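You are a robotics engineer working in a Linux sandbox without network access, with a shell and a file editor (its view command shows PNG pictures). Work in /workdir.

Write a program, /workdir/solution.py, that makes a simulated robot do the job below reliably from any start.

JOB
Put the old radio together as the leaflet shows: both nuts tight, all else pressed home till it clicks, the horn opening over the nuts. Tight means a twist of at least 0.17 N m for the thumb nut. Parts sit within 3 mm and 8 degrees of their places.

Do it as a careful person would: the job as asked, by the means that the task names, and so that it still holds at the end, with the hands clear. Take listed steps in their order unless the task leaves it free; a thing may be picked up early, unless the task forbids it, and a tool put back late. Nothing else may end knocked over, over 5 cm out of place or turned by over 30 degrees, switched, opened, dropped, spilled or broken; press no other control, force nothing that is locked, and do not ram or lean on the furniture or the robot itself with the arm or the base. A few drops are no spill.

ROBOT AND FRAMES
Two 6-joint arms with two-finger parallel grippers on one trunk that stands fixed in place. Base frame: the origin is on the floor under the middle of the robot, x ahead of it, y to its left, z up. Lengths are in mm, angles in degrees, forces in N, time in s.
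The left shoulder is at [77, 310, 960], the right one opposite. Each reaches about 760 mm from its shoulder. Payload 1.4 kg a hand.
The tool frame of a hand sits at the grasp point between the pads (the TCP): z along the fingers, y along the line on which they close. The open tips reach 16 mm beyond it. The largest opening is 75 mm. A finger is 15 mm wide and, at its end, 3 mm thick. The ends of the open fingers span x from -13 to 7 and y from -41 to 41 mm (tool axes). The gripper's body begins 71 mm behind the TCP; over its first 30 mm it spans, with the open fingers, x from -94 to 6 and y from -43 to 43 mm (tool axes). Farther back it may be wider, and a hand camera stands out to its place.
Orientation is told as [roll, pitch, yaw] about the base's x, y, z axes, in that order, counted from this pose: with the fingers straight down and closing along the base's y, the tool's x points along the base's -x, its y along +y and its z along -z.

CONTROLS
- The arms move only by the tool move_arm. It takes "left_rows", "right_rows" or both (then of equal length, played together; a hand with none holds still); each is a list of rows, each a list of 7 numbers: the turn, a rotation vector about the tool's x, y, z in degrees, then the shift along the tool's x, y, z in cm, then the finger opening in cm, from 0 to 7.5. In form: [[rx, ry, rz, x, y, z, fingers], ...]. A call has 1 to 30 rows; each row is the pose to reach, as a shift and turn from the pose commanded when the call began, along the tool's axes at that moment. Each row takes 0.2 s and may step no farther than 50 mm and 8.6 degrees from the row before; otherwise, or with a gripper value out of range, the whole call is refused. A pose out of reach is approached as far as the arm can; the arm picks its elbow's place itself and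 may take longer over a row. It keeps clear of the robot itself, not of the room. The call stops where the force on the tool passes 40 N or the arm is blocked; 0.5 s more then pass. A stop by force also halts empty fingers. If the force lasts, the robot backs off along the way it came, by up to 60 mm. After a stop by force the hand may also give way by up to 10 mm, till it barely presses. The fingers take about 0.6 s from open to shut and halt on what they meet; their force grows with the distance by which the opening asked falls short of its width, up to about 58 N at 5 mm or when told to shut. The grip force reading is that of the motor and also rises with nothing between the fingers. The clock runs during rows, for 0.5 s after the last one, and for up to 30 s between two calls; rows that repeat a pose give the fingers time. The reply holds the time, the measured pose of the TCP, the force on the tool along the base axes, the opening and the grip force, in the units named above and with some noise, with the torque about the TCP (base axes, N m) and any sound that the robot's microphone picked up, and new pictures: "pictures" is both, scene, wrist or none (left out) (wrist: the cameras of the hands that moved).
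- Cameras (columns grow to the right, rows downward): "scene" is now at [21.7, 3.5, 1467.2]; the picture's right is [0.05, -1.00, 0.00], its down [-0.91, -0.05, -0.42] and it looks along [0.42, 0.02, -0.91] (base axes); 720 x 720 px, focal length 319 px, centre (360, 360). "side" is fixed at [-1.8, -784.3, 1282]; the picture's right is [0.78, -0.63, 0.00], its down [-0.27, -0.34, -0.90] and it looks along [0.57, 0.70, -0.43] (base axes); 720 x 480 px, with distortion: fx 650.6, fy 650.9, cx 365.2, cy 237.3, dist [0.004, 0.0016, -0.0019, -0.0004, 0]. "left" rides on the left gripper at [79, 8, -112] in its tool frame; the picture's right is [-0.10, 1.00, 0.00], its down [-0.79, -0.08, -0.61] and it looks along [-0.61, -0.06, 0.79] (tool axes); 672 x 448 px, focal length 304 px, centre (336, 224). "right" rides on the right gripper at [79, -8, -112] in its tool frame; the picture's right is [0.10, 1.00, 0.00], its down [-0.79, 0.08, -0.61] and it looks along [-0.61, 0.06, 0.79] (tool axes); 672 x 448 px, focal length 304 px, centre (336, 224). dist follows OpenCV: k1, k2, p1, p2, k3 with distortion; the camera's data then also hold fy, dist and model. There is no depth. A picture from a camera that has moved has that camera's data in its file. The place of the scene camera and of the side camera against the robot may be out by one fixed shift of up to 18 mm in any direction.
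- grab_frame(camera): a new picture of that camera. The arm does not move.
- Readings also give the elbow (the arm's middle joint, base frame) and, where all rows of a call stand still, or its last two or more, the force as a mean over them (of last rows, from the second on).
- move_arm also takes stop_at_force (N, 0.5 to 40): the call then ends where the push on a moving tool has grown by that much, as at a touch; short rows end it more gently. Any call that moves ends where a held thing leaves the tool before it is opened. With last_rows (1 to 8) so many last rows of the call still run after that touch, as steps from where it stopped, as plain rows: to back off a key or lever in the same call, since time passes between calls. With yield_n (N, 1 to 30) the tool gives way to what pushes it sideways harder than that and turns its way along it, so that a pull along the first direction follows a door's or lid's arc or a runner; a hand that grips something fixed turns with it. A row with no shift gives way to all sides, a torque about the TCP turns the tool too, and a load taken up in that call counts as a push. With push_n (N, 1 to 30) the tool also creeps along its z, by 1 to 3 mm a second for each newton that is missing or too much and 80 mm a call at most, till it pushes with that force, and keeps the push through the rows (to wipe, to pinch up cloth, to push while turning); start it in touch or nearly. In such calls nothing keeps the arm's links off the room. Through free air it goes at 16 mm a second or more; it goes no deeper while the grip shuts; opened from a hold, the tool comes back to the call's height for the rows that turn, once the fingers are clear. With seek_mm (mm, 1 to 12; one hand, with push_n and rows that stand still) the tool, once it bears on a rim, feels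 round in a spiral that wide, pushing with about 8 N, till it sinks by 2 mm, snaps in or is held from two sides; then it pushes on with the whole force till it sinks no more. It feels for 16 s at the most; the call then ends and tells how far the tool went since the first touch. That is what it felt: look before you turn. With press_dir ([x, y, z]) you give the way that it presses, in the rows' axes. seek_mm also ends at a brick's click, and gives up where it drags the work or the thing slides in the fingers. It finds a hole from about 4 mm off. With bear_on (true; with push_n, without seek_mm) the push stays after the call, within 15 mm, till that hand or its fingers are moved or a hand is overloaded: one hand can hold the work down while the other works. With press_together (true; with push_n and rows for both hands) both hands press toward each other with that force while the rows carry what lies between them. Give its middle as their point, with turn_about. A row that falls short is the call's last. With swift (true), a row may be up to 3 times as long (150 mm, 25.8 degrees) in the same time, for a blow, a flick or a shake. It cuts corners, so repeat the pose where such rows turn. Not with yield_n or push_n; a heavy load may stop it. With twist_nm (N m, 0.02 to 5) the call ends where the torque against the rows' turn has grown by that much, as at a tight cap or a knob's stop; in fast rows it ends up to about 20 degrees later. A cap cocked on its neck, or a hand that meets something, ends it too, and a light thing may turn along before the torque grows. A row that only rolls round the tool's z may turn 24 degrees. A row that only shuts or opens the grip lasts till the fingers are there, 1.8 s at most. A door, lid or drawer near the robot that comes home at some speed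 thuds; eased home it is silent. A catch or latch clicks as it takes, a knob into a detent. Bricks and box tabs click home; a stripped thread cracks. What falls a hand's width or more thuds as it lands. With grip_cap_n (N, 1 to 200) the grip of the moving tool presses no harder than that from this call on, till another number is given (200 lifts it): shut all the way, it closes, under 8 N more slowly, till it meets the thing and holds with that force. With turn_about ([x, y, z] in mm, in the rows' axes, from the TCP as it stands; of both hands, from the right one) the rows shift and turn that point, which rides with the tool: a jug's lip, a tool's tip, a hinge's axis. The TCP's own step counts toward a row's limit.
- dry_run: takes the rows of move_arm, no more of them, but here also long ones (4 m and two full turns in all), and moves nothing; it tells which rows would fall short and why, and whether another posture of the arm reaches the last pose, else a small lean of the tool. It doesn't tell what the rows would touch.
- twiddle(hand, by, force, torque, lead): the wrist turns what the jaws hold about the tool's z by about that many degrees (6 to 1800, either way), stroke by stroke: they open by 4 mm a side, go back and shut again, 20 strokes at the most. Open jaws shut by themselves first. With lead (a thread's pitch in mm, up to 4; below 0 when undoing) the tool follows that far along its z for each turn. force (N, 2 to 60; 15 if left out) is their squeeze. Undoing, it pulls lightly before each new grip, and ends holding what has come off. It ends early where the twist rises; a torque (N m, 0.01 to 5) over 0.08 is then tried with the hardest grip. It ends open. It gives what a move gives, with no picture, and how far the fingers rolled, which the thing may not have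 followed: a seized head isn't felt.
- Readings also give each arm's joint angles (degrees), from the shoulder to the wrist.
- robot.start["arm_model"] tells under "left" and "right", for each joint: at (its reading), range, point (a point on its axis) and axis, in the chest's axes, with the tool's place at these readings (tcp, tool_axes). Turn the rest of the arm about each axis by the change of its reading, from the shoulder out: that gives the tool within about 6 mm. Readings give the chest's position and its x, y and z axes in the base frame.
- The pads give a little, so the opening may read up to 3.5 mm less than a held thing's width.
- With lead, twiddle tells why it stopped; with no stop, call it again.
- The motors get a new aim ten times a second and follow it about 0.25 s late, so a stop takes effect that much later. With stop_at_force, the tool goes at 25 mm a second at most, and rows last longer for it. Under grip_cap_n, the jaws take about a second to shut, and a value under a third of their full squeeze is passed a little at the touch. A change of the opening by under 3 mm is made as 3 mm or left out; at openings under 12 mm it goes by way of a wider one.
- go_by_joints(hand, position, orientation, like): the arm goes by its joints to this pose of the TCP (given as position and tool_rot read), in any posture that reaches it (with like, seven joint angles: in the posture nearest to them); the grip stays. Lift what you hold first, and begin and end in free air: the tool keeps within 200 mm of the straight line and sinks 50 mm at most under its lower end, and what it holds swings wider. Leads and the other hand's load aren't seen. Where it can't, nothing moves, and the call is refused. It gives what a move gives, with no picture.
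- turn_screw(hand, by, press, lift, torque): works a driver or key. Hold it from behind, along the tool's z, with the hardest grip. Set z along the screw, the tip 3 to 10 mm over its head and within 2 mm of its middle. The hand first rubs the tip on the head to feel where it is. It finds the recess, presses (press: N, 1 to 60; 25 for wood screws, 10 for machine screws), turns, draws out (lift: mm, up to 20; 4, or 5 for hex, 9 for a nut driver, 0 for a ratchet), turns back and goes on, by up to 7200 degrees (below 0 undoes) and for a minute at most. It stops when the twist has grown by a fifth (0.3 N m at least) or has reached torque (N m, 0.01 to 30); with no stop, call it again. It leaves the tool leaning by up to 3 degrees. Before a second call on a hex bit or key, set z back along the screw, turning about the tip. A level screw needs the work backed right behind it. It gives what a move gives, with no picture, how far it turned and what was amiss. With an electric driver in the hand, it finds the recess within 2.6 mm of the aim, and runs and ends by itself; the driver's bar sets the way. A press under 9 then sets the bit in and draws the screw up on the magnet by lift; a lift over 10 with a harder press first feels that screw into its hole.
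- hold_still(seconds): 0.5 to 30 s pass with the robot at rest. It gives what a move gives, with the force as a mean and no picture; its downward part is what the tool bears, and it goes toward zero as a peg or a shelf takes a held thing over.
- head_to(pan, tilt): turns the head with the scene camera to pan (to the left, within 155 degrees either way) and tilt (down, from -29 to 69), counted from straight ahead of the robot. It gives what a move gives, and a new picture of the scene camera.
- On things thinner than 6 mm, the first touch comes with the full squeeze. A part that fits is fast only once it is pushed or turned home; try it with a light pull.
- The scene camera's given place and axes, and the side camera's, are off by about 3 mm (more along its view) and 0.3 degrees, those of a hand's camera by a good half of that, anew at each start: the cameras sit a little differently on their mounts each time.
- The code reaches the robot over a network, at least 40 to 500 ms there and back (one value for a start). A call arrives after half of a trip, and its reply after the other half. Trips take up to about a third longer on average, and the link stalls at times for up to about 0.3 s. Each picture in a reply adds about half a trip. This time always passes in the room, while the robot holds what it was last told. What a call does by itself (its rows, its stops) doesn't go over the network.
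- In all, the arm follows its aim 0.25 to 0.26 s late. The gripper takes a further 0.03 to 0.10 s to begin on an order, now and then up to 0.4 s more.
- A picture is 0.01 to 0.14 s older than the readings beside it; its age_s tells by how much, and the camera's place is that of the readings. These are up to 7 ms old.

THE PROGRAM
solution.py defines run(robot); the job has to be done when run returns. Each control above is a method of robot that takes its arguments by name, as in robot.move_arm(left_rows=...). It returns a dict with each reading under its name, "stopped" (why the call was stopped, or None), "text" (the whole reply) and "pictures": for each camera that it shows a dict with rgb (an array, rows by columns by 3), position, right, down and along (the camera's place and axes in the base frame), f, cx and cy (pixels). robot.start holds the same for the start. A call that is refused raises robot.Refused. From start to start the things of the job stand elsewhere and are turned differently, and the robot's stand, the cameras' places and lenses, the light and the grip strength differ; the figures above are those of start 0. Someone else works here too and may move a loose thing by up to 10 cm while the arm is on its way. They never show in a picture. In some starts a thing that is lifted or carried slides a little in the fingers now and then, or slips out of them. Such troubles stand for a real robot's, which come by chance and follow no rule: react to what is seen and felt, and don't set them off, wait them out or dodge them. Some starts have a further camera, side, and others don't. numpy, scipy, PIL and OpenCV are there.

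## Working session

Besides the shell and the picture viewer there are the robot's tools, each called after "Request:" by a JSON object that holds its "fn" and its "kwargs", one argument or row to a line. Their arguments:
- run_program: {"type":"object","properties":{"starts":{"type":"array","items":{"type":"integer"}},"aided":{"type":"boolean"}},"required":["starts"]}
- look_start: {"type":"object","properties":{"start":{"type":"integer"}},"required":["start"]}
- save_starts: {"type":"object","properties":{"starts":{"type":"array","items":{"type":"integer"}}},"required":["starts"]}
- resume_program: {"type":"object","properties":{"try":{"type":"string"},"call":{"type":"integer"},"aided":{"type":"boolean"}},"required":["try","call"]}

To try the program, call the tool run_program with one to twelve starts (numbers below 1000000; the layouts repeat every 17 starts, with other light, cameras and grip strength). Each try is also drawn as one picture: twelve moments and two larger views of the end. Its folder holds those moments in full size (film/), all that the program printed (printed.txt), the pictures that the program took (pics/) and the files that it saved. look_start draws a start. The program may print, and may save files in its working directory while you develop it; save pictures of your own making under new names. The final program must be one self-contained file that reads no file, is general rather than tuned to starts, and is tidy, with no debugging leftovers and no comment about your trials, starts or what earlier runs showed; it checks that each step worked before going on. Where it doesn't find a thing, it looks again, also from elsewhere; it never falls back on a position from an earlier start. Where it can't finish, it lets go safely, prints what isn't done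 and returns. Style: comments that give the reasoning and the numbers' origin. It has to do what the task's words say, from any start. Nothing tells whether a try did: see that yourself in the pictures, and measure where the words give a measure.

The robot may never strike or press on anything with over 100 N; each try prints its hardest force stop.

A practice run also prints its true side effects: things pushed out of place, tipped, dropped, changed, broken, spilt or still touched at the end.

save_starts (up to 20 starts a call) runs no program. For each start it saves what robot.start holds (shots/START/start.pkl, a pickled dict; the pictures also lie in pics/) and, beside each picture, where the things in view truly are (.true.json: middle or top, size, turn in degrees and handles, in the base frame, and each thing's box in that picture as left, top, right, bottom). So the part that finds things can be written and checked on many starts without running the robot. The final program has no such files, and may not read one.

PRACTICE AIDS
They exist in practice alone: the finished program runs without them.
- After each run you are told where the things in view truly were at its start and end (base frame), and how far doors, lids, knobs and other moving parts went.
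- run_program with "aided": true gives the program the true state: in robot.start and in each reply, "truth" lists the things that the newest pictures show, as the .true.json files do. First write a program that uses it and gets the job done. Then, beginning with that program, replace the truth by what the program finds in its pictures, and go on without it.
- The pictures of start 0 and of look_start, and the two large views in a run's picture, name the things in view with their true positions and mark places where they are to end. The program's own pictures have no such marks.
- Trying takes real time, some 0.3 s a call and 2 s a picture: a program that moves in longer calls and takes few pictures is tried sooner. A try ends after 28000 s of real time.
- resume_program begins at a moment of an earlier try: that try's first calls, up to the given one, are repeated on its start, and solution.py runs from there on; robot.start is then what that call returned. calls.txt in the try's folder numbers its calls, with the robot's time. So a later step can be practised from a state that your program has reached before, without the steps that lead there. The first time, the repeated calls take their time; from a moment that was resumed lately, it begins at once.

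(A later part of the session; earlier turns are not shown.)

View /workdir/v/a.png

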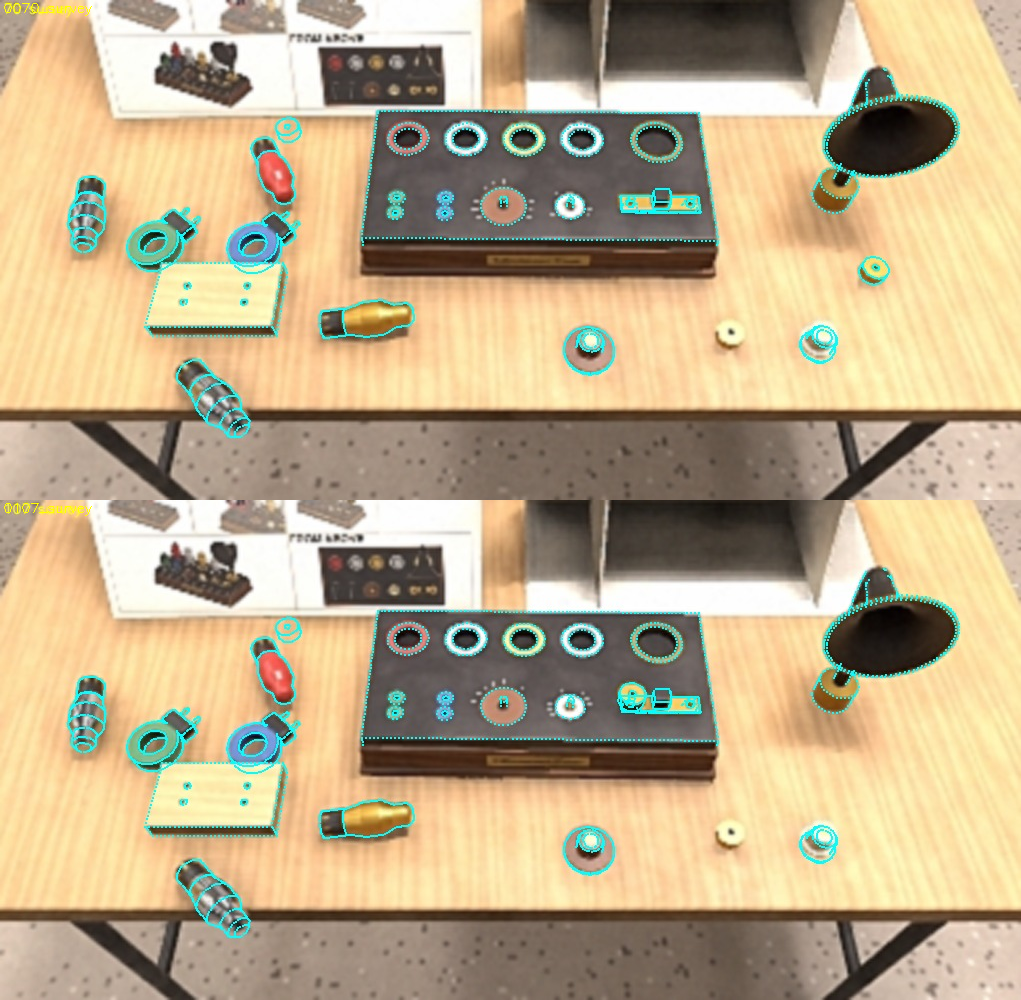

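```bash
cd /workdir; ls; ls src dev; wc -l src/*; cat src/g_work.py
```

```text
dev
pics
runs
shots
solution.py
src
src_016
src_018
src_019
src_021
src_022
src_024
src_026
start0
v
dev:
base.py
benches.pkl
build.sh
cab.pkl
cab2.pkl
cabfit.py
colours.pkl
ex2.py
ex_common.py
hornfit.py
kin0.py
kinfit.py
kinfit2.py
kinfit3.py
lib.py
looks.py
mock.py
mont.py
par.py
partviews.py
pv.pkl
pvshow.py
replay.py
shapefit.py
sub.py
t1.py
t10.py
t11.py
t12.py
t13.py
t14.py
t15.py
t16.py
t17.py
t2.py
t20.py
t21.py
t22.py
t23.py
t24.py
t25.py
t26.py
t27.py
t28.py
t29.py
t3.py
t30.py
t31.py
t32.py
t33.py
t4.py
t40.py
t41.py
t42.py
t43.py
t44.py
t45.py
t5.py
t6.py
t7.py
t8.py
t9.py
tools.py
x1.py
x10.py
x2.py
x3.py
x4.py
x5.py
x6.py
x7.py
x8.py
x9.py

src:
a_geometry.py
b_models.py
c_vision.py
d_arm.py
e_bench.py
f_plan.py
g_work.py
z_debug.py
   280 src/a_geometry.py
   212 src/b_models.py
   280 src/c_vision.py
   308 src/d_arm.py
   500 src/e_bench.py
   357 src/f_plan.py
   684 src/g_work.py
   143 src/z_debug.py
  2764 total


# ---------------------------------------------------------------------------------------------
# The work.
# ---------------------------------------------------------------------------------------------

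# A part finds its hole from a good mm off, and the cameras aim about as well. So it is tried at
# the points of a honeycomb round the aim, the nearest first.
SPOTS = np.vstack([(0, 0)] + [
    radius * carry(turn(Z, first + np.array([0, 180, 60, 240, 120, 300])), X)[:, :2]
    for radius, first in ((1.7, 0), (2.9, 30), (3.4, 0))])
# It hovers this far over the rim and is sent this far past it.
HOVER, PLUNGE = 3, 8.5
# A nut bites 6.5 mm above its seat and goes down by 1 mm a turn. It needs 0.17 N m, and the
# wrist's friction may add some tenths to the reading.
THREAD, TIGHT = 6.5, 0.45
# A part is given up after so many setbacks.
PATIENCE = 12
# A picture that shows nothing of use may leave a fit without data, which is a setback as well.
TROUBLES = (Setback, ValueError, IndexError, cv2.error)


class Worker:
    def __init__(self, robot):
        self.robot, self.bench = robot, Bench()
        self.arms = [Arm(robot, "left"), Arm(robot, "right")]
        self.planner = Planner(self.bench, self.arms)
        # The bench as the working hand last saw it, and where the other watches the horn from.
        self.near, self.posts = self.bench, []

    # ----- Getting ready

    def get_ready(self):
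        for arm in self.arms:
            # The hands start high above the table and only draw farther off.
            arm.travel(np.linspace(arm.q, arm.parked, 30))
        for pan, tilt in [(0, 56), (0, 45), (15, 62), (-15, 62)]:
            picture = self.robot.head_to(pan=pan, tilt=tilt)["pictures"]["scene"]
            if self.bench.first_sight(picture):
                break
        else:
            raise Setback("the cabinet is not to be seen")
        self.bench.survey(picture)
        TRACE("survey", self.bench, picture)
        for arm in self.arms:
            self.calibrate(arm)

    def viewpoints(self, arm, centre, nearest, farthest, aside=0, askance=0, count=3000):
        """Joint angles, well clear of everything, at which the hand's camera looks at `centre`.

        aside:   how many mm to the left or right of it they may look instead.
        askance: how many degrees to a side of the picture it may show.
        Gives also by how many degrees each line of sight slants.
        """
        yaw, tilt, lean, aside, askance, far = self.planner.random.uniform(
            (-130, -70, -35, -aside, -askance, nearest), (130, 40, 35, aside, askance, farthest),
            (count, 6)).T
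        tools = turn(Z, yaw) @ turn(Y, tilt) @ turn(X, lean) @ FINGERS_DOWN
        # Off the picture's middle, by 18 degrees or to one side, the fingers do not hide it.
        sight = carry(tools @ turn(Y, -20 - 0.6 * np.abs(askance)) @ turn(X, askance), Z)
        tools[:, :3, 3] = (centre + np.outer(aside, Y) - sight * far[:, None]
                           - carry(tools, arm.mount[:3, 3]))
        q, slant = arm.joints(tools), angle(sight, -Z)
        some = (arm.slack(q) > 8) & (slant < 60 + np.abs(askance) / 3)
        centres, radii = arm.balls(q[some], 75)
        some[some] = self.bench.clearance(centres, radii + 20) > 20
        return q[some], slant[some]

    def calibrate(self, arm):
        """Finds the joints' offsets and the camera's seat from views of the cabinet."""
        bench, sightings = self.bench, []
        views = self.viewpoints(arm, bench.cabinet[:3, 3], 220, 340, 80)[0]
        # The task's figures: joints up to 6 degrees off, the head camera up to 18 mm, a hand's
        # camera about 2 mm and 0.2 degrees. Play and sag blur each view by 0.15 degrees, 0.7 mm.
        spread, start = np.repeat([3.0, 12, 2, 0.2], (6, 3, 3, 3)), arm.errors.copy()
        blur = np.diag(np.repeat([0.15, 0.7], 3) ** 2)

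        def miss(errors, q, camera):
            off = inv(arm.camera(q, errors)) @ camera
            return np.concatenate([turn_of(off), off[..., :3, 3]], -1)

        def misses(errors):
            return np.concatenate([(errors - start) / spread] + [
                root @ miss(errors, q, camera) for q, camera, root in sightings])

        unsure = np.diag(spread ** 2)
        for _ in range(min(16, len(views))):
            slopes = np.stack([miss(arm.errors + 0.1 * step, views, arm.camera(views)) / 0.1
                               for step in np.eye(15)], -1)
            doubts = slopes @ unsure @ np.swapaxes(slopes, 1, 2)
            # The view that tells the most is next, if it is not far to go.
            k = np.argmax(np.linalg.slogdet(doubts + blur)[1] - np.abs(views - arm.q).max(1) / 60)
            goal, views = views[k], np.delete(views, k, 0)
            degrees = np.clip(2 * np.sqrt(np.diag(doubts[k])[:3].max()), 0.6, 4.5)
            try:
                self.go(arm, goal, spare=5 * degrees)
            except Setback:
                continue
            view = bench.look(arm)
            T, found, weight = bench.find_cabinet(view, arm, degrees)
            TRACE("calibration", view, CABINET, T, found, degrees)
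            if found > 0.62:
                root = np.linalg.inv(np.linalg.cholesky(np.linalg.inv(weight) + blur))
                sightings.append((arm.q, bench.cabinet @ inv(T) @ view.T, root))
                solution = least_squares(misses, arm.errors, loss="soft_l1", f_scale=2)
                arm.errors, unsure = solution.x, np.linalg.inv(solution.jac.T @ solution.jac)
                TRACE("errors", arm, solution.fun[15:])
            if len(sightings) == 7:
                return
        if len(sightings) < 4:
            raise Setback(f"the {arm.name} hand's camera does not find the cabinet")

    # ----- Moving

    def go(self, arm, goal, spare=0):
        """Takes the arm through free air to these joint angles, with the other out of the way."""
        if not self.planner.other(arm).held:
            self.park(self.planner.other(arm))
        if arm.slack(goal) < -3:
            raise Setback("it is out of reach")
        if not arm.travel(self.planner.route(arm, goal, spare)):
            arm.mind_load()
            raise Setback("the arm was stopped on its way")

    def park(self, arm):
        if not arm.away and not arm.travel(self.planner.route(arm, arm.parked)):
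            raise Setback("the arm was stopped on its way back")

    @staticmethod
    def edge_along(arm, way):
        """Shifts the hand by `way`, or by as much of it as is within reach."""
        path = arm.joints(line(arm.tool(), shift(way) @ arm.tool(), 4))
        some = np.logical_and.accumulate(arm.slack(path) > min(-3, arm.slack(arm.q) - 1))
        if some.any():
            arm.travel(path[some], 0.4)

    # ----- Finding

    def survey(self, afresh=False):
        for arm in self.arms:
            self.park(arm)
        for thing in self.bench.things * afresh:
            thing.T = thing.known = None
        picture = self.robot.grab_frame(camera="scene")["pictures"]["scene"]
        self.bench.survey(picture)
        TRACE("survey", self.bench, picture)

    def look_at(self, point, far, slant=0, thing=None):
        """A view of a point from about so far off and so aslant, by the hand better placed for it."""
        best, marks = (np.inf, None, None), point + grid((-8, 8), (-8, 8), [3])
        for arm in self.arms:
            views, slants = self.viewpoints(arm, point, far - 20, far + 30)
            costs = (np.abs(slants - slant) / 12 + np.abs(views - arm.q).max(1) / 50
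                     - arm.side * point[1] / 200)
            if thing and len(views):
                costs += 4 * self.bench.hidden(marks, arm.camera(views)[:, :3, 3], thing).mean(1)
            if len(views) and costs.min() < best[0]:
                best = (costs.min(), arm, views[costs.argmin()])
        _, arm, goal = best
        if arm is None:
            raise Setback("no hand's camera gets a view of it")
        self.go(arm, goal)
        return arm, self.bench.look(arm)

    def inspect(self, thing):
        """Takes a close look at a thing and its neighbours. Tells whether it is really there."""
        shape, neighbours = thing.kind.shape, self.bench.neighbours(thing, 45)
        # From straight above brass glares, a tall thing hides its foot and a fallen one does not
        # show which side is up.
        steep = shape.high[2] * thing.T[2, 2] < 70 and thing.lost is None
        for slant in (22, 45) if steep else (45, 22):
            arm, view = self.look_at(thing.middle, 195 + 1.2 * shape.radius, slant, thing)
            for other in neighbours:
                self.bench.find_loose(view, arm, other, False)
            if self.bench.find_loose(view, arm, thing, True):
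                for other in neighbours:
                    if other.T is not other.known and clash(shape, thing.T, other.kind.shape, other.T):
                        other.T = None
                return True
        return False

    def suspects(self, thing, just_laid):
        """Poses in which a thing may lie, the likeliest first. It looks about as more are wanted."""
        bench = self.bench
        if just_laid:
            yield thing.T
        for _ in range(3):
            self.survey()
            poses = [T for T in (thing.T, thing.known) if T is not None]
            if thing.lost is not None:
                poses += [shift(point) @ thing.kind.rests[0] for point in bench.news]
                poses.sort(key=lambda T: np.linalg.norm(T[:3, 3] - thing.lost))
            yield from poses[:4]
        # The hands' cameras see behind what the head's cannot.
        points = bench.cabinet[:2, 3] + grid((40, -160), (0, 300, -300))
        for x, y in points if thing.lost is None else [thing.lost[:2], *points]:
            try:
                view = self.look_at(np.array([x, y, bench.table]), 330)[1]
            except Setback:
                continue
            thing.T = None
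            bench.find_things(view, [thing])
            if thing.T is not None:
                yield thing.T

    def locate(self, thing, just_laid):
        """Makes sure where a thing lies now: someone may have moved it, or it may have fallen."""
        thing.mistakes = []
        for T in self.suspects(thing, just_laid):
            if all(np.linalg.norm(carry(T, thing.kind.shape.middle) - point) > 15 for point in thing.mistakes):
                thing.T = T
                if self.inspect(thing):
                    return
                thing.mistakes.append(thing.middle)
                thing.T, thing.known = None, None if thing.known is T else thing.known
        raise Setback("it is not to be found")

    # ----- Taking and laying down

    def reach_round(self, arm, thing, aim):
        """Brings the open fingers round a thing, along their own line, to the pose `aim`."""
        goal = aim
        # The joints' play swallows small corrections, so a poor arrival is made again from 12 mm
        # back, and each time a larger miss and a firmer touch are put up with.
        for back, mm, newtons in ((0.6 * STAND_OFF, 1.5, 8), (12, 2.5, 12), (12, 3.5, 18)):
            if not arm.straight(goal @ shift(-back * Z), goal, free=False):
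                break
            # In free air the force reads 3 N at the most, and the wrist ends up within 0.8 degrees.
            above = (arm.tool() - aim)[2, 3]
            low = above < 7 and self.bench.clearance(*arm.balls(arm.q, arm.opening), thing) < 10
            grounded = low and arm.force[2] > 4
            if grounded:
                # The fingertips are on the table, which thus lies higher than it seemed.
                goal = shift((above + 0.5) * Z) @ aim
            off = inv(arm.tool()) @ goal
            TRACE("at grip", thing, off, above, arm.force)
            clear = np.linalg.norm(turn_of(off)) < 1.3 and arm.force[2] < newtons
            if clear and np.linalg.norm(off[:3, 3] * (1, 0.5, 1)) < mm:
                return
            if not grounded:
                if not clear:
                    break
                arm.allow_for_sag()
        raise Setback("the fingers met something")

    def grasp(self, move):
        bench, arm, thing, kind = self.bench, move.arm, move.thing, move.thing.kind
        width, grip, place = kind.widths[move.grip], kind.grips[move.grip], thing.place
        thing.T, thing.known, thing.place, arm.gap = move.start, move.start, None, width + ROOM
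        self.go(arm, arm.joints(move.start @ grip @ shift(-STAND_OFF * Z)))
        view = bench.look(arm)
        cabinet = None if place is None else bench.find_socket(view, arm, place[:3, 3])
        if cabinet is not None:
            thing.T = cabinet @ inv(bench.cabinet) @ move.start
        elif not bench.confirm(view, arm, thing):
            raise Mishap("it is not where it was")
        aim = thing.T @ grip
        TRACE("take", thing, inv(move.start @ grip) @ aim)
        self.reach_round(arm, thing, aim)
        off = inv(arm.tool()) @ aim
        arm.fingers(0)
        TRACE("gripped", arm, thing, width)
        if not -5 < arm.opening - width < 4.5:
            arm.fingers(width + ROOM)
            raise Setback("the fingers did not close on it as they should")
        # The pads bring it to their middle and square to them; the rest of the miss remains.
        arm.anchor = arm.grip = shift(off[:3, 3] * (1, 0, 1)) @ turn(Y, turn_of(off)[1]) @ inv(grip)
        arm.held, arm.taken = thing, (thing.T, arm.tool())
        thing.T = thing.known = None

    def lift(self, arm):
        self.edge_along(arm, LIFT * Z)
        self.check_hold(arm)

    def check_hold(self, arm):
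        """Looks how the part sits in the hand. Gives the view."""
        arm.mind_load()
        view = self.bench.look(arm)
        self.bench.find_held(view, arm)
        return view

    def lay_down(self, arm, end, planned):
        """Lays the held part at `end`. `planned` is the tool's pose for that if it has not slid."""
        bench, thing = self.bench, arm.held
< truncated lines 395-501 >
...      # The horn's bell hides plug and socket from the hand that holds it.
        socket, views = carry(bench.cabinet, (*place[:2, 3], 0)), []
        self.posts, other.gap = self.posts[::-1] or self.watch_posts(arm, socket), 75
        for post in self.posts:
            if np.abs(other.q - post).max() > 2:
                self.go(other, post)
            view = bench.look(other)
            view.hide_balls(*arm.balls(arm.q, arm.opening))
            cabinet = self.find_place(bench.without(view, arm), other, place)
            view = bench.without(view, other, HORN.shape, shift(socket + 5 * Z - HORN.shape.middle))
            view.T = bench.cabinet @ inv(cabinet) @ view.T
            views.append(view)
        part = bench.find_horn(views, arm)
        if part is None:
            raise Setback("its plug is not to be seen")
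        self.near = bench
        return bench.cabinet @ place, part

    def line_up(self, arm, place, rim):
        """Brings the held part just over its place. Gives that place as the hand sees it."""
        for _ in range(4):
            seat, part = self.sight(arm, place)
            arm.grip = inv(arm.tool()) @ part
            if arm.held.kind.round:
                # Only its axis matters, so the hand need not turn about that.
                seat = pose(swing(part[:3, 2], seat[:3, 2])[:3, :3] @ part[:3, :3], seat[:3, 3])
            elif arm.held.kind is HORN:
                # Its plug is round, and 2 of the 8 degrees allowed spare the arm 10 mm of reach.
                seat = seat @ turn(Z, np.clip(turn_of(inv(seat) @ part)[2], -2, 2))
            miss = inv(shift((rim + HOVER) * Z) @ seat) @ part
            TRACE("line up", arm, miss, inv(self.bench.cabinet @ place) @ seat)
            q = arm.joints(shift(np.outer((0, rim), Z)) @ seat @ inv(arm.grip))
            if self.near.clearance(*arm.balls(q, arm.opening)).min() < -4:
                raise Setback("it sits so in the fingers that they would hit the radio")
            if np.linalg.norm(miss[:3, 3] * (1, 1, 0.5)) < 3.5 and np.linalg.norm(turn_of(miss)) < 2:
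                break
            self.dip(arm, seat, rim, (0, 0), 0)
        return seat

    def depth(self, arm, place, rim):
        """How far past the rim a camera sees the held part; 0 if it has gone down beside it."""
        seat, part = self.sight(arm, place, touching=True)
        arm.grip, (*aside, height) = inv(arm.tool()) @ part, (part - seat)[:3, 3]
        TRACE("seen", (part - seat)[:3, 3] - rim * Z)
        return (rim - height) * (np.linalg.norm(aside) < 4.5 and height > -4.5)

    def plug_in(self, arm, place, rim, gently):
        """Gets the held part into its hole or onto its pins and presses it down."""
        # On the rim a part seems up to 2.6 mm low, and a valve meets its springs 3 to 5 mm down.
        # The link has no click to vouch for it, but drops all of its 11 mm.
        least = 6.5 if arm.held.kind is LINK else 2.9
        for spot in SPOTS:
            # A miss may shift it in the fingers, so it is lined up anew each time.
            seat = self.line_up(arm, place, rim)
            TRACE("lined up", self, arm, seat, np.any(spot))
            self.dip(arm, seat, rim, spot, PLUNGE)
            TRACE("dip", arm, seat, rim, spot)
            arm.bear(pose(seat[:3, :3], [*arm.part[:2, 3], max(seat[2, 3], arm.part[2, 3] - 5)]), 2.5)
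            TRACE("light", arm, seat, rim, spot)
            # Even on the rim the readings sink by 2 to 5 mm as the arm gives, so a camera decides.
            if self.depth(arm, place, rim) > least:
                self.press_home(arm, pose(seat[:3, :3], [*arm.part[:2, 3], seat[2, 3]]), gently)
                if gently or "snap" in arm.heard or self.depth(arm, place, rim) > least:
                    return
            self.dip(arm, seat, rim, (0, 0), 0)
        raise Setback("it did not find its hole")

    @staticmethod
    def press_home(arm, seat, gently):
        """Pushes with 5 N, or harder and harder till it clicks; the task names up to 30 N."""
        aim, upright = seat, seat @ inv(arm.grip)
        for force in range(5, 6 if gently else 36, 2):
            if "snap" in arm.heard or not arm.bear(aim, force):
                break
            TRACE("push", arm, seat, force)
            # It clicks only if it stands within 2 or 3 degrees of upright. So the hand gives way
            # to the couple on it, and makes up for drifting sideways as the wrist winds up.
            seat = turn(arm.couple(force), 1, seat[:3, 3]) @ seat
            drift = (arm.strained - upright)[:3, 3] * (1, 1, 0)
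            aim = pose(seat[:3, :3], aim[:3, 3] - 0.7 * drift)
        for force in (3, 0):
            arm.bear(seat, force)
        TRACE("push", arm, seat, 0)

    def stroke(self, arm, thing, nut, grip):
        """The tool's poses, degree by degree, that turn a nut as far clockwise as there is room."""
        tools = nut @ turn(Z, -np.arange(181)) @ grip
        q = arm.joints(tools[::5])
        free = (arm.slack(q) > -1) & (self.near.clearance(*arm.balls(q, 25), thing) > -1)
        # Whole eighths of a turn, so that the fingers meet its flats again.
        span = 5 * (np.argmin(np.r_[free, False]) - 1) // 45 * 45
        if span < 45:
            raise Setback("the hand has no room to turn it")
        return tools[:span + 1]

    def start_nut(self, arm, place, rim):
        """Sets the held nut on its stud and turns it till the thread has taken it."""
        for spot in SPOTS[:9]:
            seat = self.line_up(arm, place, rim)
            TRACE("lined up", self, arm, seat, np.any(spot))
            self.dip(arm, seat, rim, spot, 3)
            nut = pose(seat[:3, :3], arm.part[:3, 3])
            tools = self.stroke(arm, arm.held, nut, inv(arm.grip))
            arm.bear(nut, 4.5)
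            TRACE("push", arm, seat, 4.5)
            path = arm.paced(arm.joints(tools), 0.9)
            for rows in np.array_split(path, 2):
                arm.aim = rows[-1]
                arm.play(arm.wound(rows, -4.5 * Z))
            TRACE("push", arm, seat, "turned", len(tools))
            # A nut that has bitten follows a pull of 6 mm by some 2 mm, as the arm gives.
            before = arm.tool()
            arm.straight(shift(6 * Z) @ before, free=False)
            TRACE("push", arm, seat, "pulled", (arm.tool() - before)[2, 3])
            if (arm.tool() - before)[2, 3] < 3.8:
                arm.straight(before, free=False)
                return len(tools)
            arm.travel(arm.joints(shift(7 * Z) @ tools[::-1]), 0.9)
        raise Setback("it does not take to its thread")

    @staticmethod
    def wring(arm, tools, slow):
        """Turns a nut along a stroke, the first `slow` degrees step by step.

        Gives how far it went and whether it is tight.
        """
        path, at = arm.joints(tools), 0
        while at < len(path) - 1:
            if at < slow:
                at = min(at + 3, len(path) - 1)
                arm.follow(path[[at, at]], free=False)
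            elif arm.travel(path[at:], free=False, twist_nm=0.15):
                at = len(path) - 1
            else:
                at = max(at, np.linalg.norm(turn_of(inv(tools) @ arm.tool()), axis=1).argmin())
                slow = at + 15
            TRACE("wring", at, arm, arm.torque, arm.reply[arm.name + "_ft_force"], arm.reply[arm.name + "_grasp_force"], arm.heard)
            if arm.torque[2] > TIGHT:
                return at, True
        return at, False

    def tighten(self, move):
        """Runs a nut down its stud, stroke by stroke, till two grips in a row find it tight."""
        bench, arm, thing = self.bench, move.arm, move.thing
        place, grip, width = inv(bench.cabinet) @ move.end, NUT.grips[move.grip], NUT.widths[move.grip]
        arm.gap, phase, tight = width + RELEASE + 2, 0, 0
        self.go(arm, arm.joints(shift(LIFT * Z) @ move.end @ grip))
        for k in range(70):
            if k % 3 == 0 or phase:
                cabinet = self.find_place(bench.look(arm), arm, place)
            nut = shift(max(THREAD - thing.turned / 360, 0) * Z) @ cabinet @ place
            tools = self.stroke(arm, thing, nut, grip)
            arm.straight(shift(14 * Z) @ tools[phase], tools[phase], speed=0.4)
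            arm.fingers(0)
            TRACE("regrip", k, arm, inv(bench.cabinet) @ cabinet, arm.reply[arm.name + "_ft_force"])
            gripped, empty = abs(arm.opening - width) < 4, arm.opening < 4
            went, felt = self.wring(arm, tools[phase:], 15 * bool(tight)) if gripped else (0, False)
            thing.turned, phase = thing.turned + went, (phase + went) % 45
            tight = felt * (1 + (tight and went < 20))
            arm.fingers(width + RELEASE + 2)
            self.edge_along(arm, 14 * Z)
            TRACE("nut", self, arm, thing, tight)
            if not gripped:
                thing.place = None if empty else thing.place
                raise Setback("the fingers did not close on it as they should")
            if tight == 2:
                return
            back = shift(14 * Z) @ tools[:np.linalg.norm(turn_of(inv(tools) @ arm.tool()), axis=1).argmin() + 1]
            arm.travel(arm.joints(back[::-1]), 2.2, swift=True)
        raise Setback("it does not get tight")

    def fit_in(self, move, seated):
        """Sets the held part in its place, unless it is `seated` there already, and lets go.

        Tells whether it is home, or has yet to be turned or pressed in another grip.
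        """
        bench, arm, thing, kind = self.bench, move.arm, move.thing, move.thing.kind
        place, rim = inv(bench.cabinet) @ move.end, DEPTHS[bench.things.index(thing)]
        tool = move.end @ kind.grips[move.grip]
        gently = kind in (LINK, NUT) or kind is HORN and not seated and tipping(arm, move.end, tool) > TIPPY
        arm.heard, self.posts = "", []
        if seated:
            self.press_home(arm, arm.taken[0], gently)
        else:
            self.lift(arm)
            self.go(arm, arm.joints(shift((rim + 14) * Z) @ tool))
            if kind is NUT:
                thing.turned = self.start_nut(arm, place, rim)
            else:
                self.plug_in(arm, place, rim, gently)
        home = kind is LINK or kind is not NUT and "snap" in arm.heard
        # Round the horn there is room, and a finger that brushed it now would tip it.
        room, back = (ROOM, STAND_OFF) if kind is HORN else (RELEASE, 30)
        self.let_go(arm, room)
        thing.lost, thing.place = None, place
        self.edge_along(arm, back * (Z if kind is NUT else -arm.tool()[:3, 2]))
        TRACE("fitted", self, arm, thing)
        if home or gently:
            return home
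        # Another grip may press it home. If that has failed too, it is taken out once more.
        if seated:
            thing.T, thing.known, thing.place = move.end, move.end, None
        raise Setback("it did not click")

    def stands_true(self, thing):
        """Whether a part that was left loose in its socket still stands within 5 degrees."""
        place, seat = thing.place, self.bench.cabinet @ thing.place
        thing.T, thing.known, thing.place = seat, seat, None
        if self.inspect(thing) and np.linalg.norm(turn_of(inv(seat) @ thing.T)) < 5:
            thing.T, thing.known, thing.place = None, None, place
        TRACE("stands", inv(seat) @ (seat if thing.T is None else thing.T))
        return thing.place is not None

    def choose(self, thing, shunned):
        """The next move: of the thing itself, or of a neighbour that lies in its way."""
        planner, own = self.planner, shunned[thing.kind]
        if thing.place is not None:
            move = planner.seated_move(thing, own)
        else:
            moves = (planner.next_move(other, shunned[other.kind], thing) for other in planner.hindrances(thing))
            move = next(filter(None, moves), None) or planner.next_move(thing, own)
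        if move is None:
            # What seems to be in the way may be a mistake.
            self.survey(afresh=True)
            raise Setback("no hand can take it as it lies")
        return move

    def mount(self, thing):
        """Gets one part from wherever it lies into its place. Tells whether that worked."""
        shunned, setbacks = {kind: np.zeros((2, len(kind.grips))) for kind in PARTS}, 0
        just_laid = False
        for _ in range(3 * PATIENCE):
            move = None
            try:
                self.recover()
                seated = thing.place is not None and (thing.kind is not HORN or self.stands_true(thing))
                if not seated:
                    self.locate(thing, just_laid)
                elif setbacks:
                    self.survey()
                move, just_laid = self.choose(thing, shunned), False
                if seated and thing.kind is NUT:
                    self.tighten(move)
                    return True
                self.grasp(move)
                if not move.final:
                    self.lift(move.arm)
                    self.lay_down(move.arm, move.end, move.end @ move.thing.kind.grips[move.grip])
                    just_laid = True
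                    continue
                if self.fit_in(move, seated):
                    return True
            except TROUBLES as setback:
                print(f"{thing.kind.name}: {setback}")
                TRACE("SETBACK", setback)
                blame = 0.25 if isinstance(setback, Mishap) else 1 if move else 3
                setbacks, just_laid = setbacks + blame, False
                if setbacks > PATIENCE:
                    break
                if move:
                    # The next try is to differ from this one.
                    grips = move.thing.kind.grips
                    off = inv(grips[move.grip]) @ grips
                    unlike = np.linalg.norm(off[:, :3, 3], axis=1) / 20 + np.linalg.norm(turn_of(off), axis=1) / 25
                    shunned[move.thing.kind][self.arms.index(move.arm)] += 1.5 * blame * np.exp(-unlike)
        return False

    def stand_down(self):
        """Leaves both hands empty and clear of the table."""
        for _ in range(3):
            try:
                self.recover()
                for arm in self.arms:
                    self.park(arm)
                return
            except TROUBLES as setback:
                print(f"drawing back: {setback}")
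                TRACE("SETBACK", setback)


def run(robot):
    worker, done = Worker(robot), 0
    try:
        worker.get_ready()
    except Setback as setback:
        print(setback)
    else:
        # The leaflet's order is kept, so a part that fails ends the work.
        while done < len(PARTS) and worker.mount(worker.bench.things[done]):
            done += 1
    if worker.bench.cabinet is not None:
        worker.stand_down()
    left = ", ".join(kind.name for kind in PARTS[done:])
    print(f"Not fitted: {left}." if left else "The radio is put together.")
```

```bash
cd /workdir; sed -n 255,372p src/g_work.py
```

```text
        elif not bench.confirm(view, arm, thing):
            raise Mishap("it is not where it was")
        aim = thing.T @ grip
        TRACE("take", thing, inv(move.start @ grip) @ aim)
        self.reach_round(arm, thing, aim)
        off = inv(arm.tool()) @ aim
        arm.fingers(0)
        TRACE("gripped", arm, thing, width)
        if not -5 < arm.opening - width < 4.5:
            arm.fingers(width + ROOM)
            raise Setback("the fingers did not close on it as they should")
        # The pads bring it to their middle and square to them; the rest of the miss remains.
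        arm.anchor = arm.grip = shift(off[:3, 3] * (1, 0, 1)) @ turn(Y, turn_of(off)[1]) @ inv(grip)
        arm.held, arm.taken = thing, (thing.T, arm.tool())
        thing.T = thing.known = None

    def lift(self, arm):
        self.edge_along(arm, LIFT * Z)
        self.check_hold(arm)

    def check_hold(self, arm):
        """Looks how the part sits in the hand. Gives the view."""
        arm.mind_load()
        view = self.bench.look(arm)
        self.bench.find_held(view, arm)
        return view

    def lay_down(self, arm, end, planned):
        """Lays the held part at `end`. `planned` is the tool's pose for that if it has not slid."""
        bench, thing = self.bench, arm.held
        self.go(arm, arm.joints(shift(LIFT * Z) @ planned))
        self.check_hold(arm)
        level, tool = bench.level(carry(end, thing.kind.shape.middle)), end @ inv(arm.grip)
        q = arm.joints(tool)
        if arm.slack(q) < -2 or bench.clearance(*arm.balls(q, arm.opening + ROOM)) < -2:
            # It has slid too far for that, and is let go of where it first touches.
            lowest = carry(planned @ arm.grip, thing.kind.shape.points)[:, 2].min()
            tool = shift(max(level - lowest, -2) * Z) @ planned
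        # The table's height is known to some 1.5 mm. The joints' friction may once pass for a touch.
        for _ in range(2):
            if arm.straight(shift(-1.5 * Z) @ tool, speed=0.25, free=False, stop_at_force=14):
                break
        TRACE("laid", arm, arm.part @ inv(end), arm.command - arm.q)
        self.let_go(arm, ROOM)
        thing.T = thing.known = end
        usual = any(angle(end[2, :3], rest[2, :3]) < 5 for rest in thing.kind.rests[:thing.kind.usual])
        thing.lost = None if usual else end[:3, 3]
        self.edge_along(arm, -STAND_OFF * arm.tool()[:3, 2])

    @staticmethod
    def let_go(arm, room):
        arm.fingers(arm.opening + 2 + room)
        arm.held = None

    def recover(self):
        """After a setback: lays down what is held, and draws the hands off."""
        for arm in self.arms:
            if arm.loaded:
                self.lift(arm)
                self.lay_down(arm, *(self.planner.resting_place(arm) or arm.taken))
                continue
            if arm.held:
                arm.held.lost = arm.part[:3, 3]
            if arm.gap == 0:
                self.let_go(arm, RELEASE)
            if self.bench.clearance(*arm.balls(arm.q, arm.opening)) < 15:
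                self.edge_along(arm, -STAND_OFF * arm.tool()[:3, 2])

    # ----- Fitting

    @staticmethod
    def dip(arm, seat, rim, spot, depth):
        """Brings the held part over its seat, `spot` beside it, and lowers it past the rim."""
        part, wrist = arm.part, arm.links(arm.q)[1]
        ahead = unit((seat[:3, 3] - wrist[:3, 3]) * (1, 1, 0))
        # A part that misses is swept ahead as the wrist folds, so it starts a little short.
        over = shift((spot[0] - 0.5) * ahead + spot[1] * np.cross(Z, ahead) + (rim + HOVER) * Z) @ seat
        # The swing joint has 2 mm of backlash, so it always comes in from the same side.
        aside = shift(3 * unit(np.cross(Z, seat[:3, 3] - arm.base))) @ over
        raised = shift(max(over[2, 3] - part[2, 3], 0) * Z) @ part
        poses = [line(part, raised, 3), line(raised, aside, 3, 2), [aside], line(aside, over, 1.5), [over]]
        if depth:
            poses += [line(over, shift(-(HOVER + depth) * Z) @ over, 2)]
        path = arm.reaching(np.concatenate(poses) @ inv(arm.grip))
        if not arm.follow(np.vstack([path, path[-1]]), free=not depth):
            arm.mind_load()
            raise Setback("the hand was stopped over the seat")

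    def watch_posts(self, arm, at):
        """Two poses of the other arm from which its camera sees the held horn's plug and `at`."""
        bench, other = self.bench, self.planner.other(arm)
        views = self.viewpoints(other, at + 15 * Z, 200, 360, askance=40, count=40000)[0]
        views = views[self.planner.apart(other, *other.balls(views, 75)) > 40][:400]
        if len(views) < 2:
            raise Setback("the other hand gets no view of its place")
        other.fingers(75)
        cameras, view = other.camera(views), bench.look(other)
        eyes, free = cameras[:, :3, 3], cv2.erode(view.free, np.ones((21, 21)))

        def shown(points):
            """Which of these points would lie in each picture, and not behind its own fingers."""
            pixels = view.project(carry(view.T @ inv(cameras), points))[0]
            return view.at(free, pixels.reshape(-1, 2)).reshape(len(views), -1) > 0

        # Lines of sight to the near half of the socket's rim and to the plug above it.
        toward = unit((eyes - at) * (1, 1, 0))
        marks = np.stack([at + 27 * carry(turn(Z, degrees), toward) + height * Z
                          for degrees in (-80, 0, 80) for height in (4, 25, 45)], 1)
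        clear = shown(marks) & ~bench.hidden(marks, eyes)
        clear &= self.planner.apart(other, sight_lines(marks, eyes), 0) > 1
        # The neck and the bell's rim tell how it leans.
        whole = shown(carry(arm.part, HORN.shape.hoops[::3, :3])).mean(1) + shown(carry(arm.part, HORN.shape.creases[::9, :3])).mean(1)
        costs = (6 * (~clear).mean(1) + 1.5 * (2 - whole) + np.linalg.norm(eyes - at, axis=1) / 150
                 + np.abs(angle(eyes - at, Z) - 55) / 25)
        # Depth comes from the angle between the two.
        pairs = (costs[:, None] + costs + np.abs(views[:, None] - views).max(2) / 100
                 + 60 / (1 + np.minimum(angle(eyes[:, None] - at, eyes - at), 60)))
        pair = list(np.unravel_index(pairs.argmin(), pairs.shape))
```

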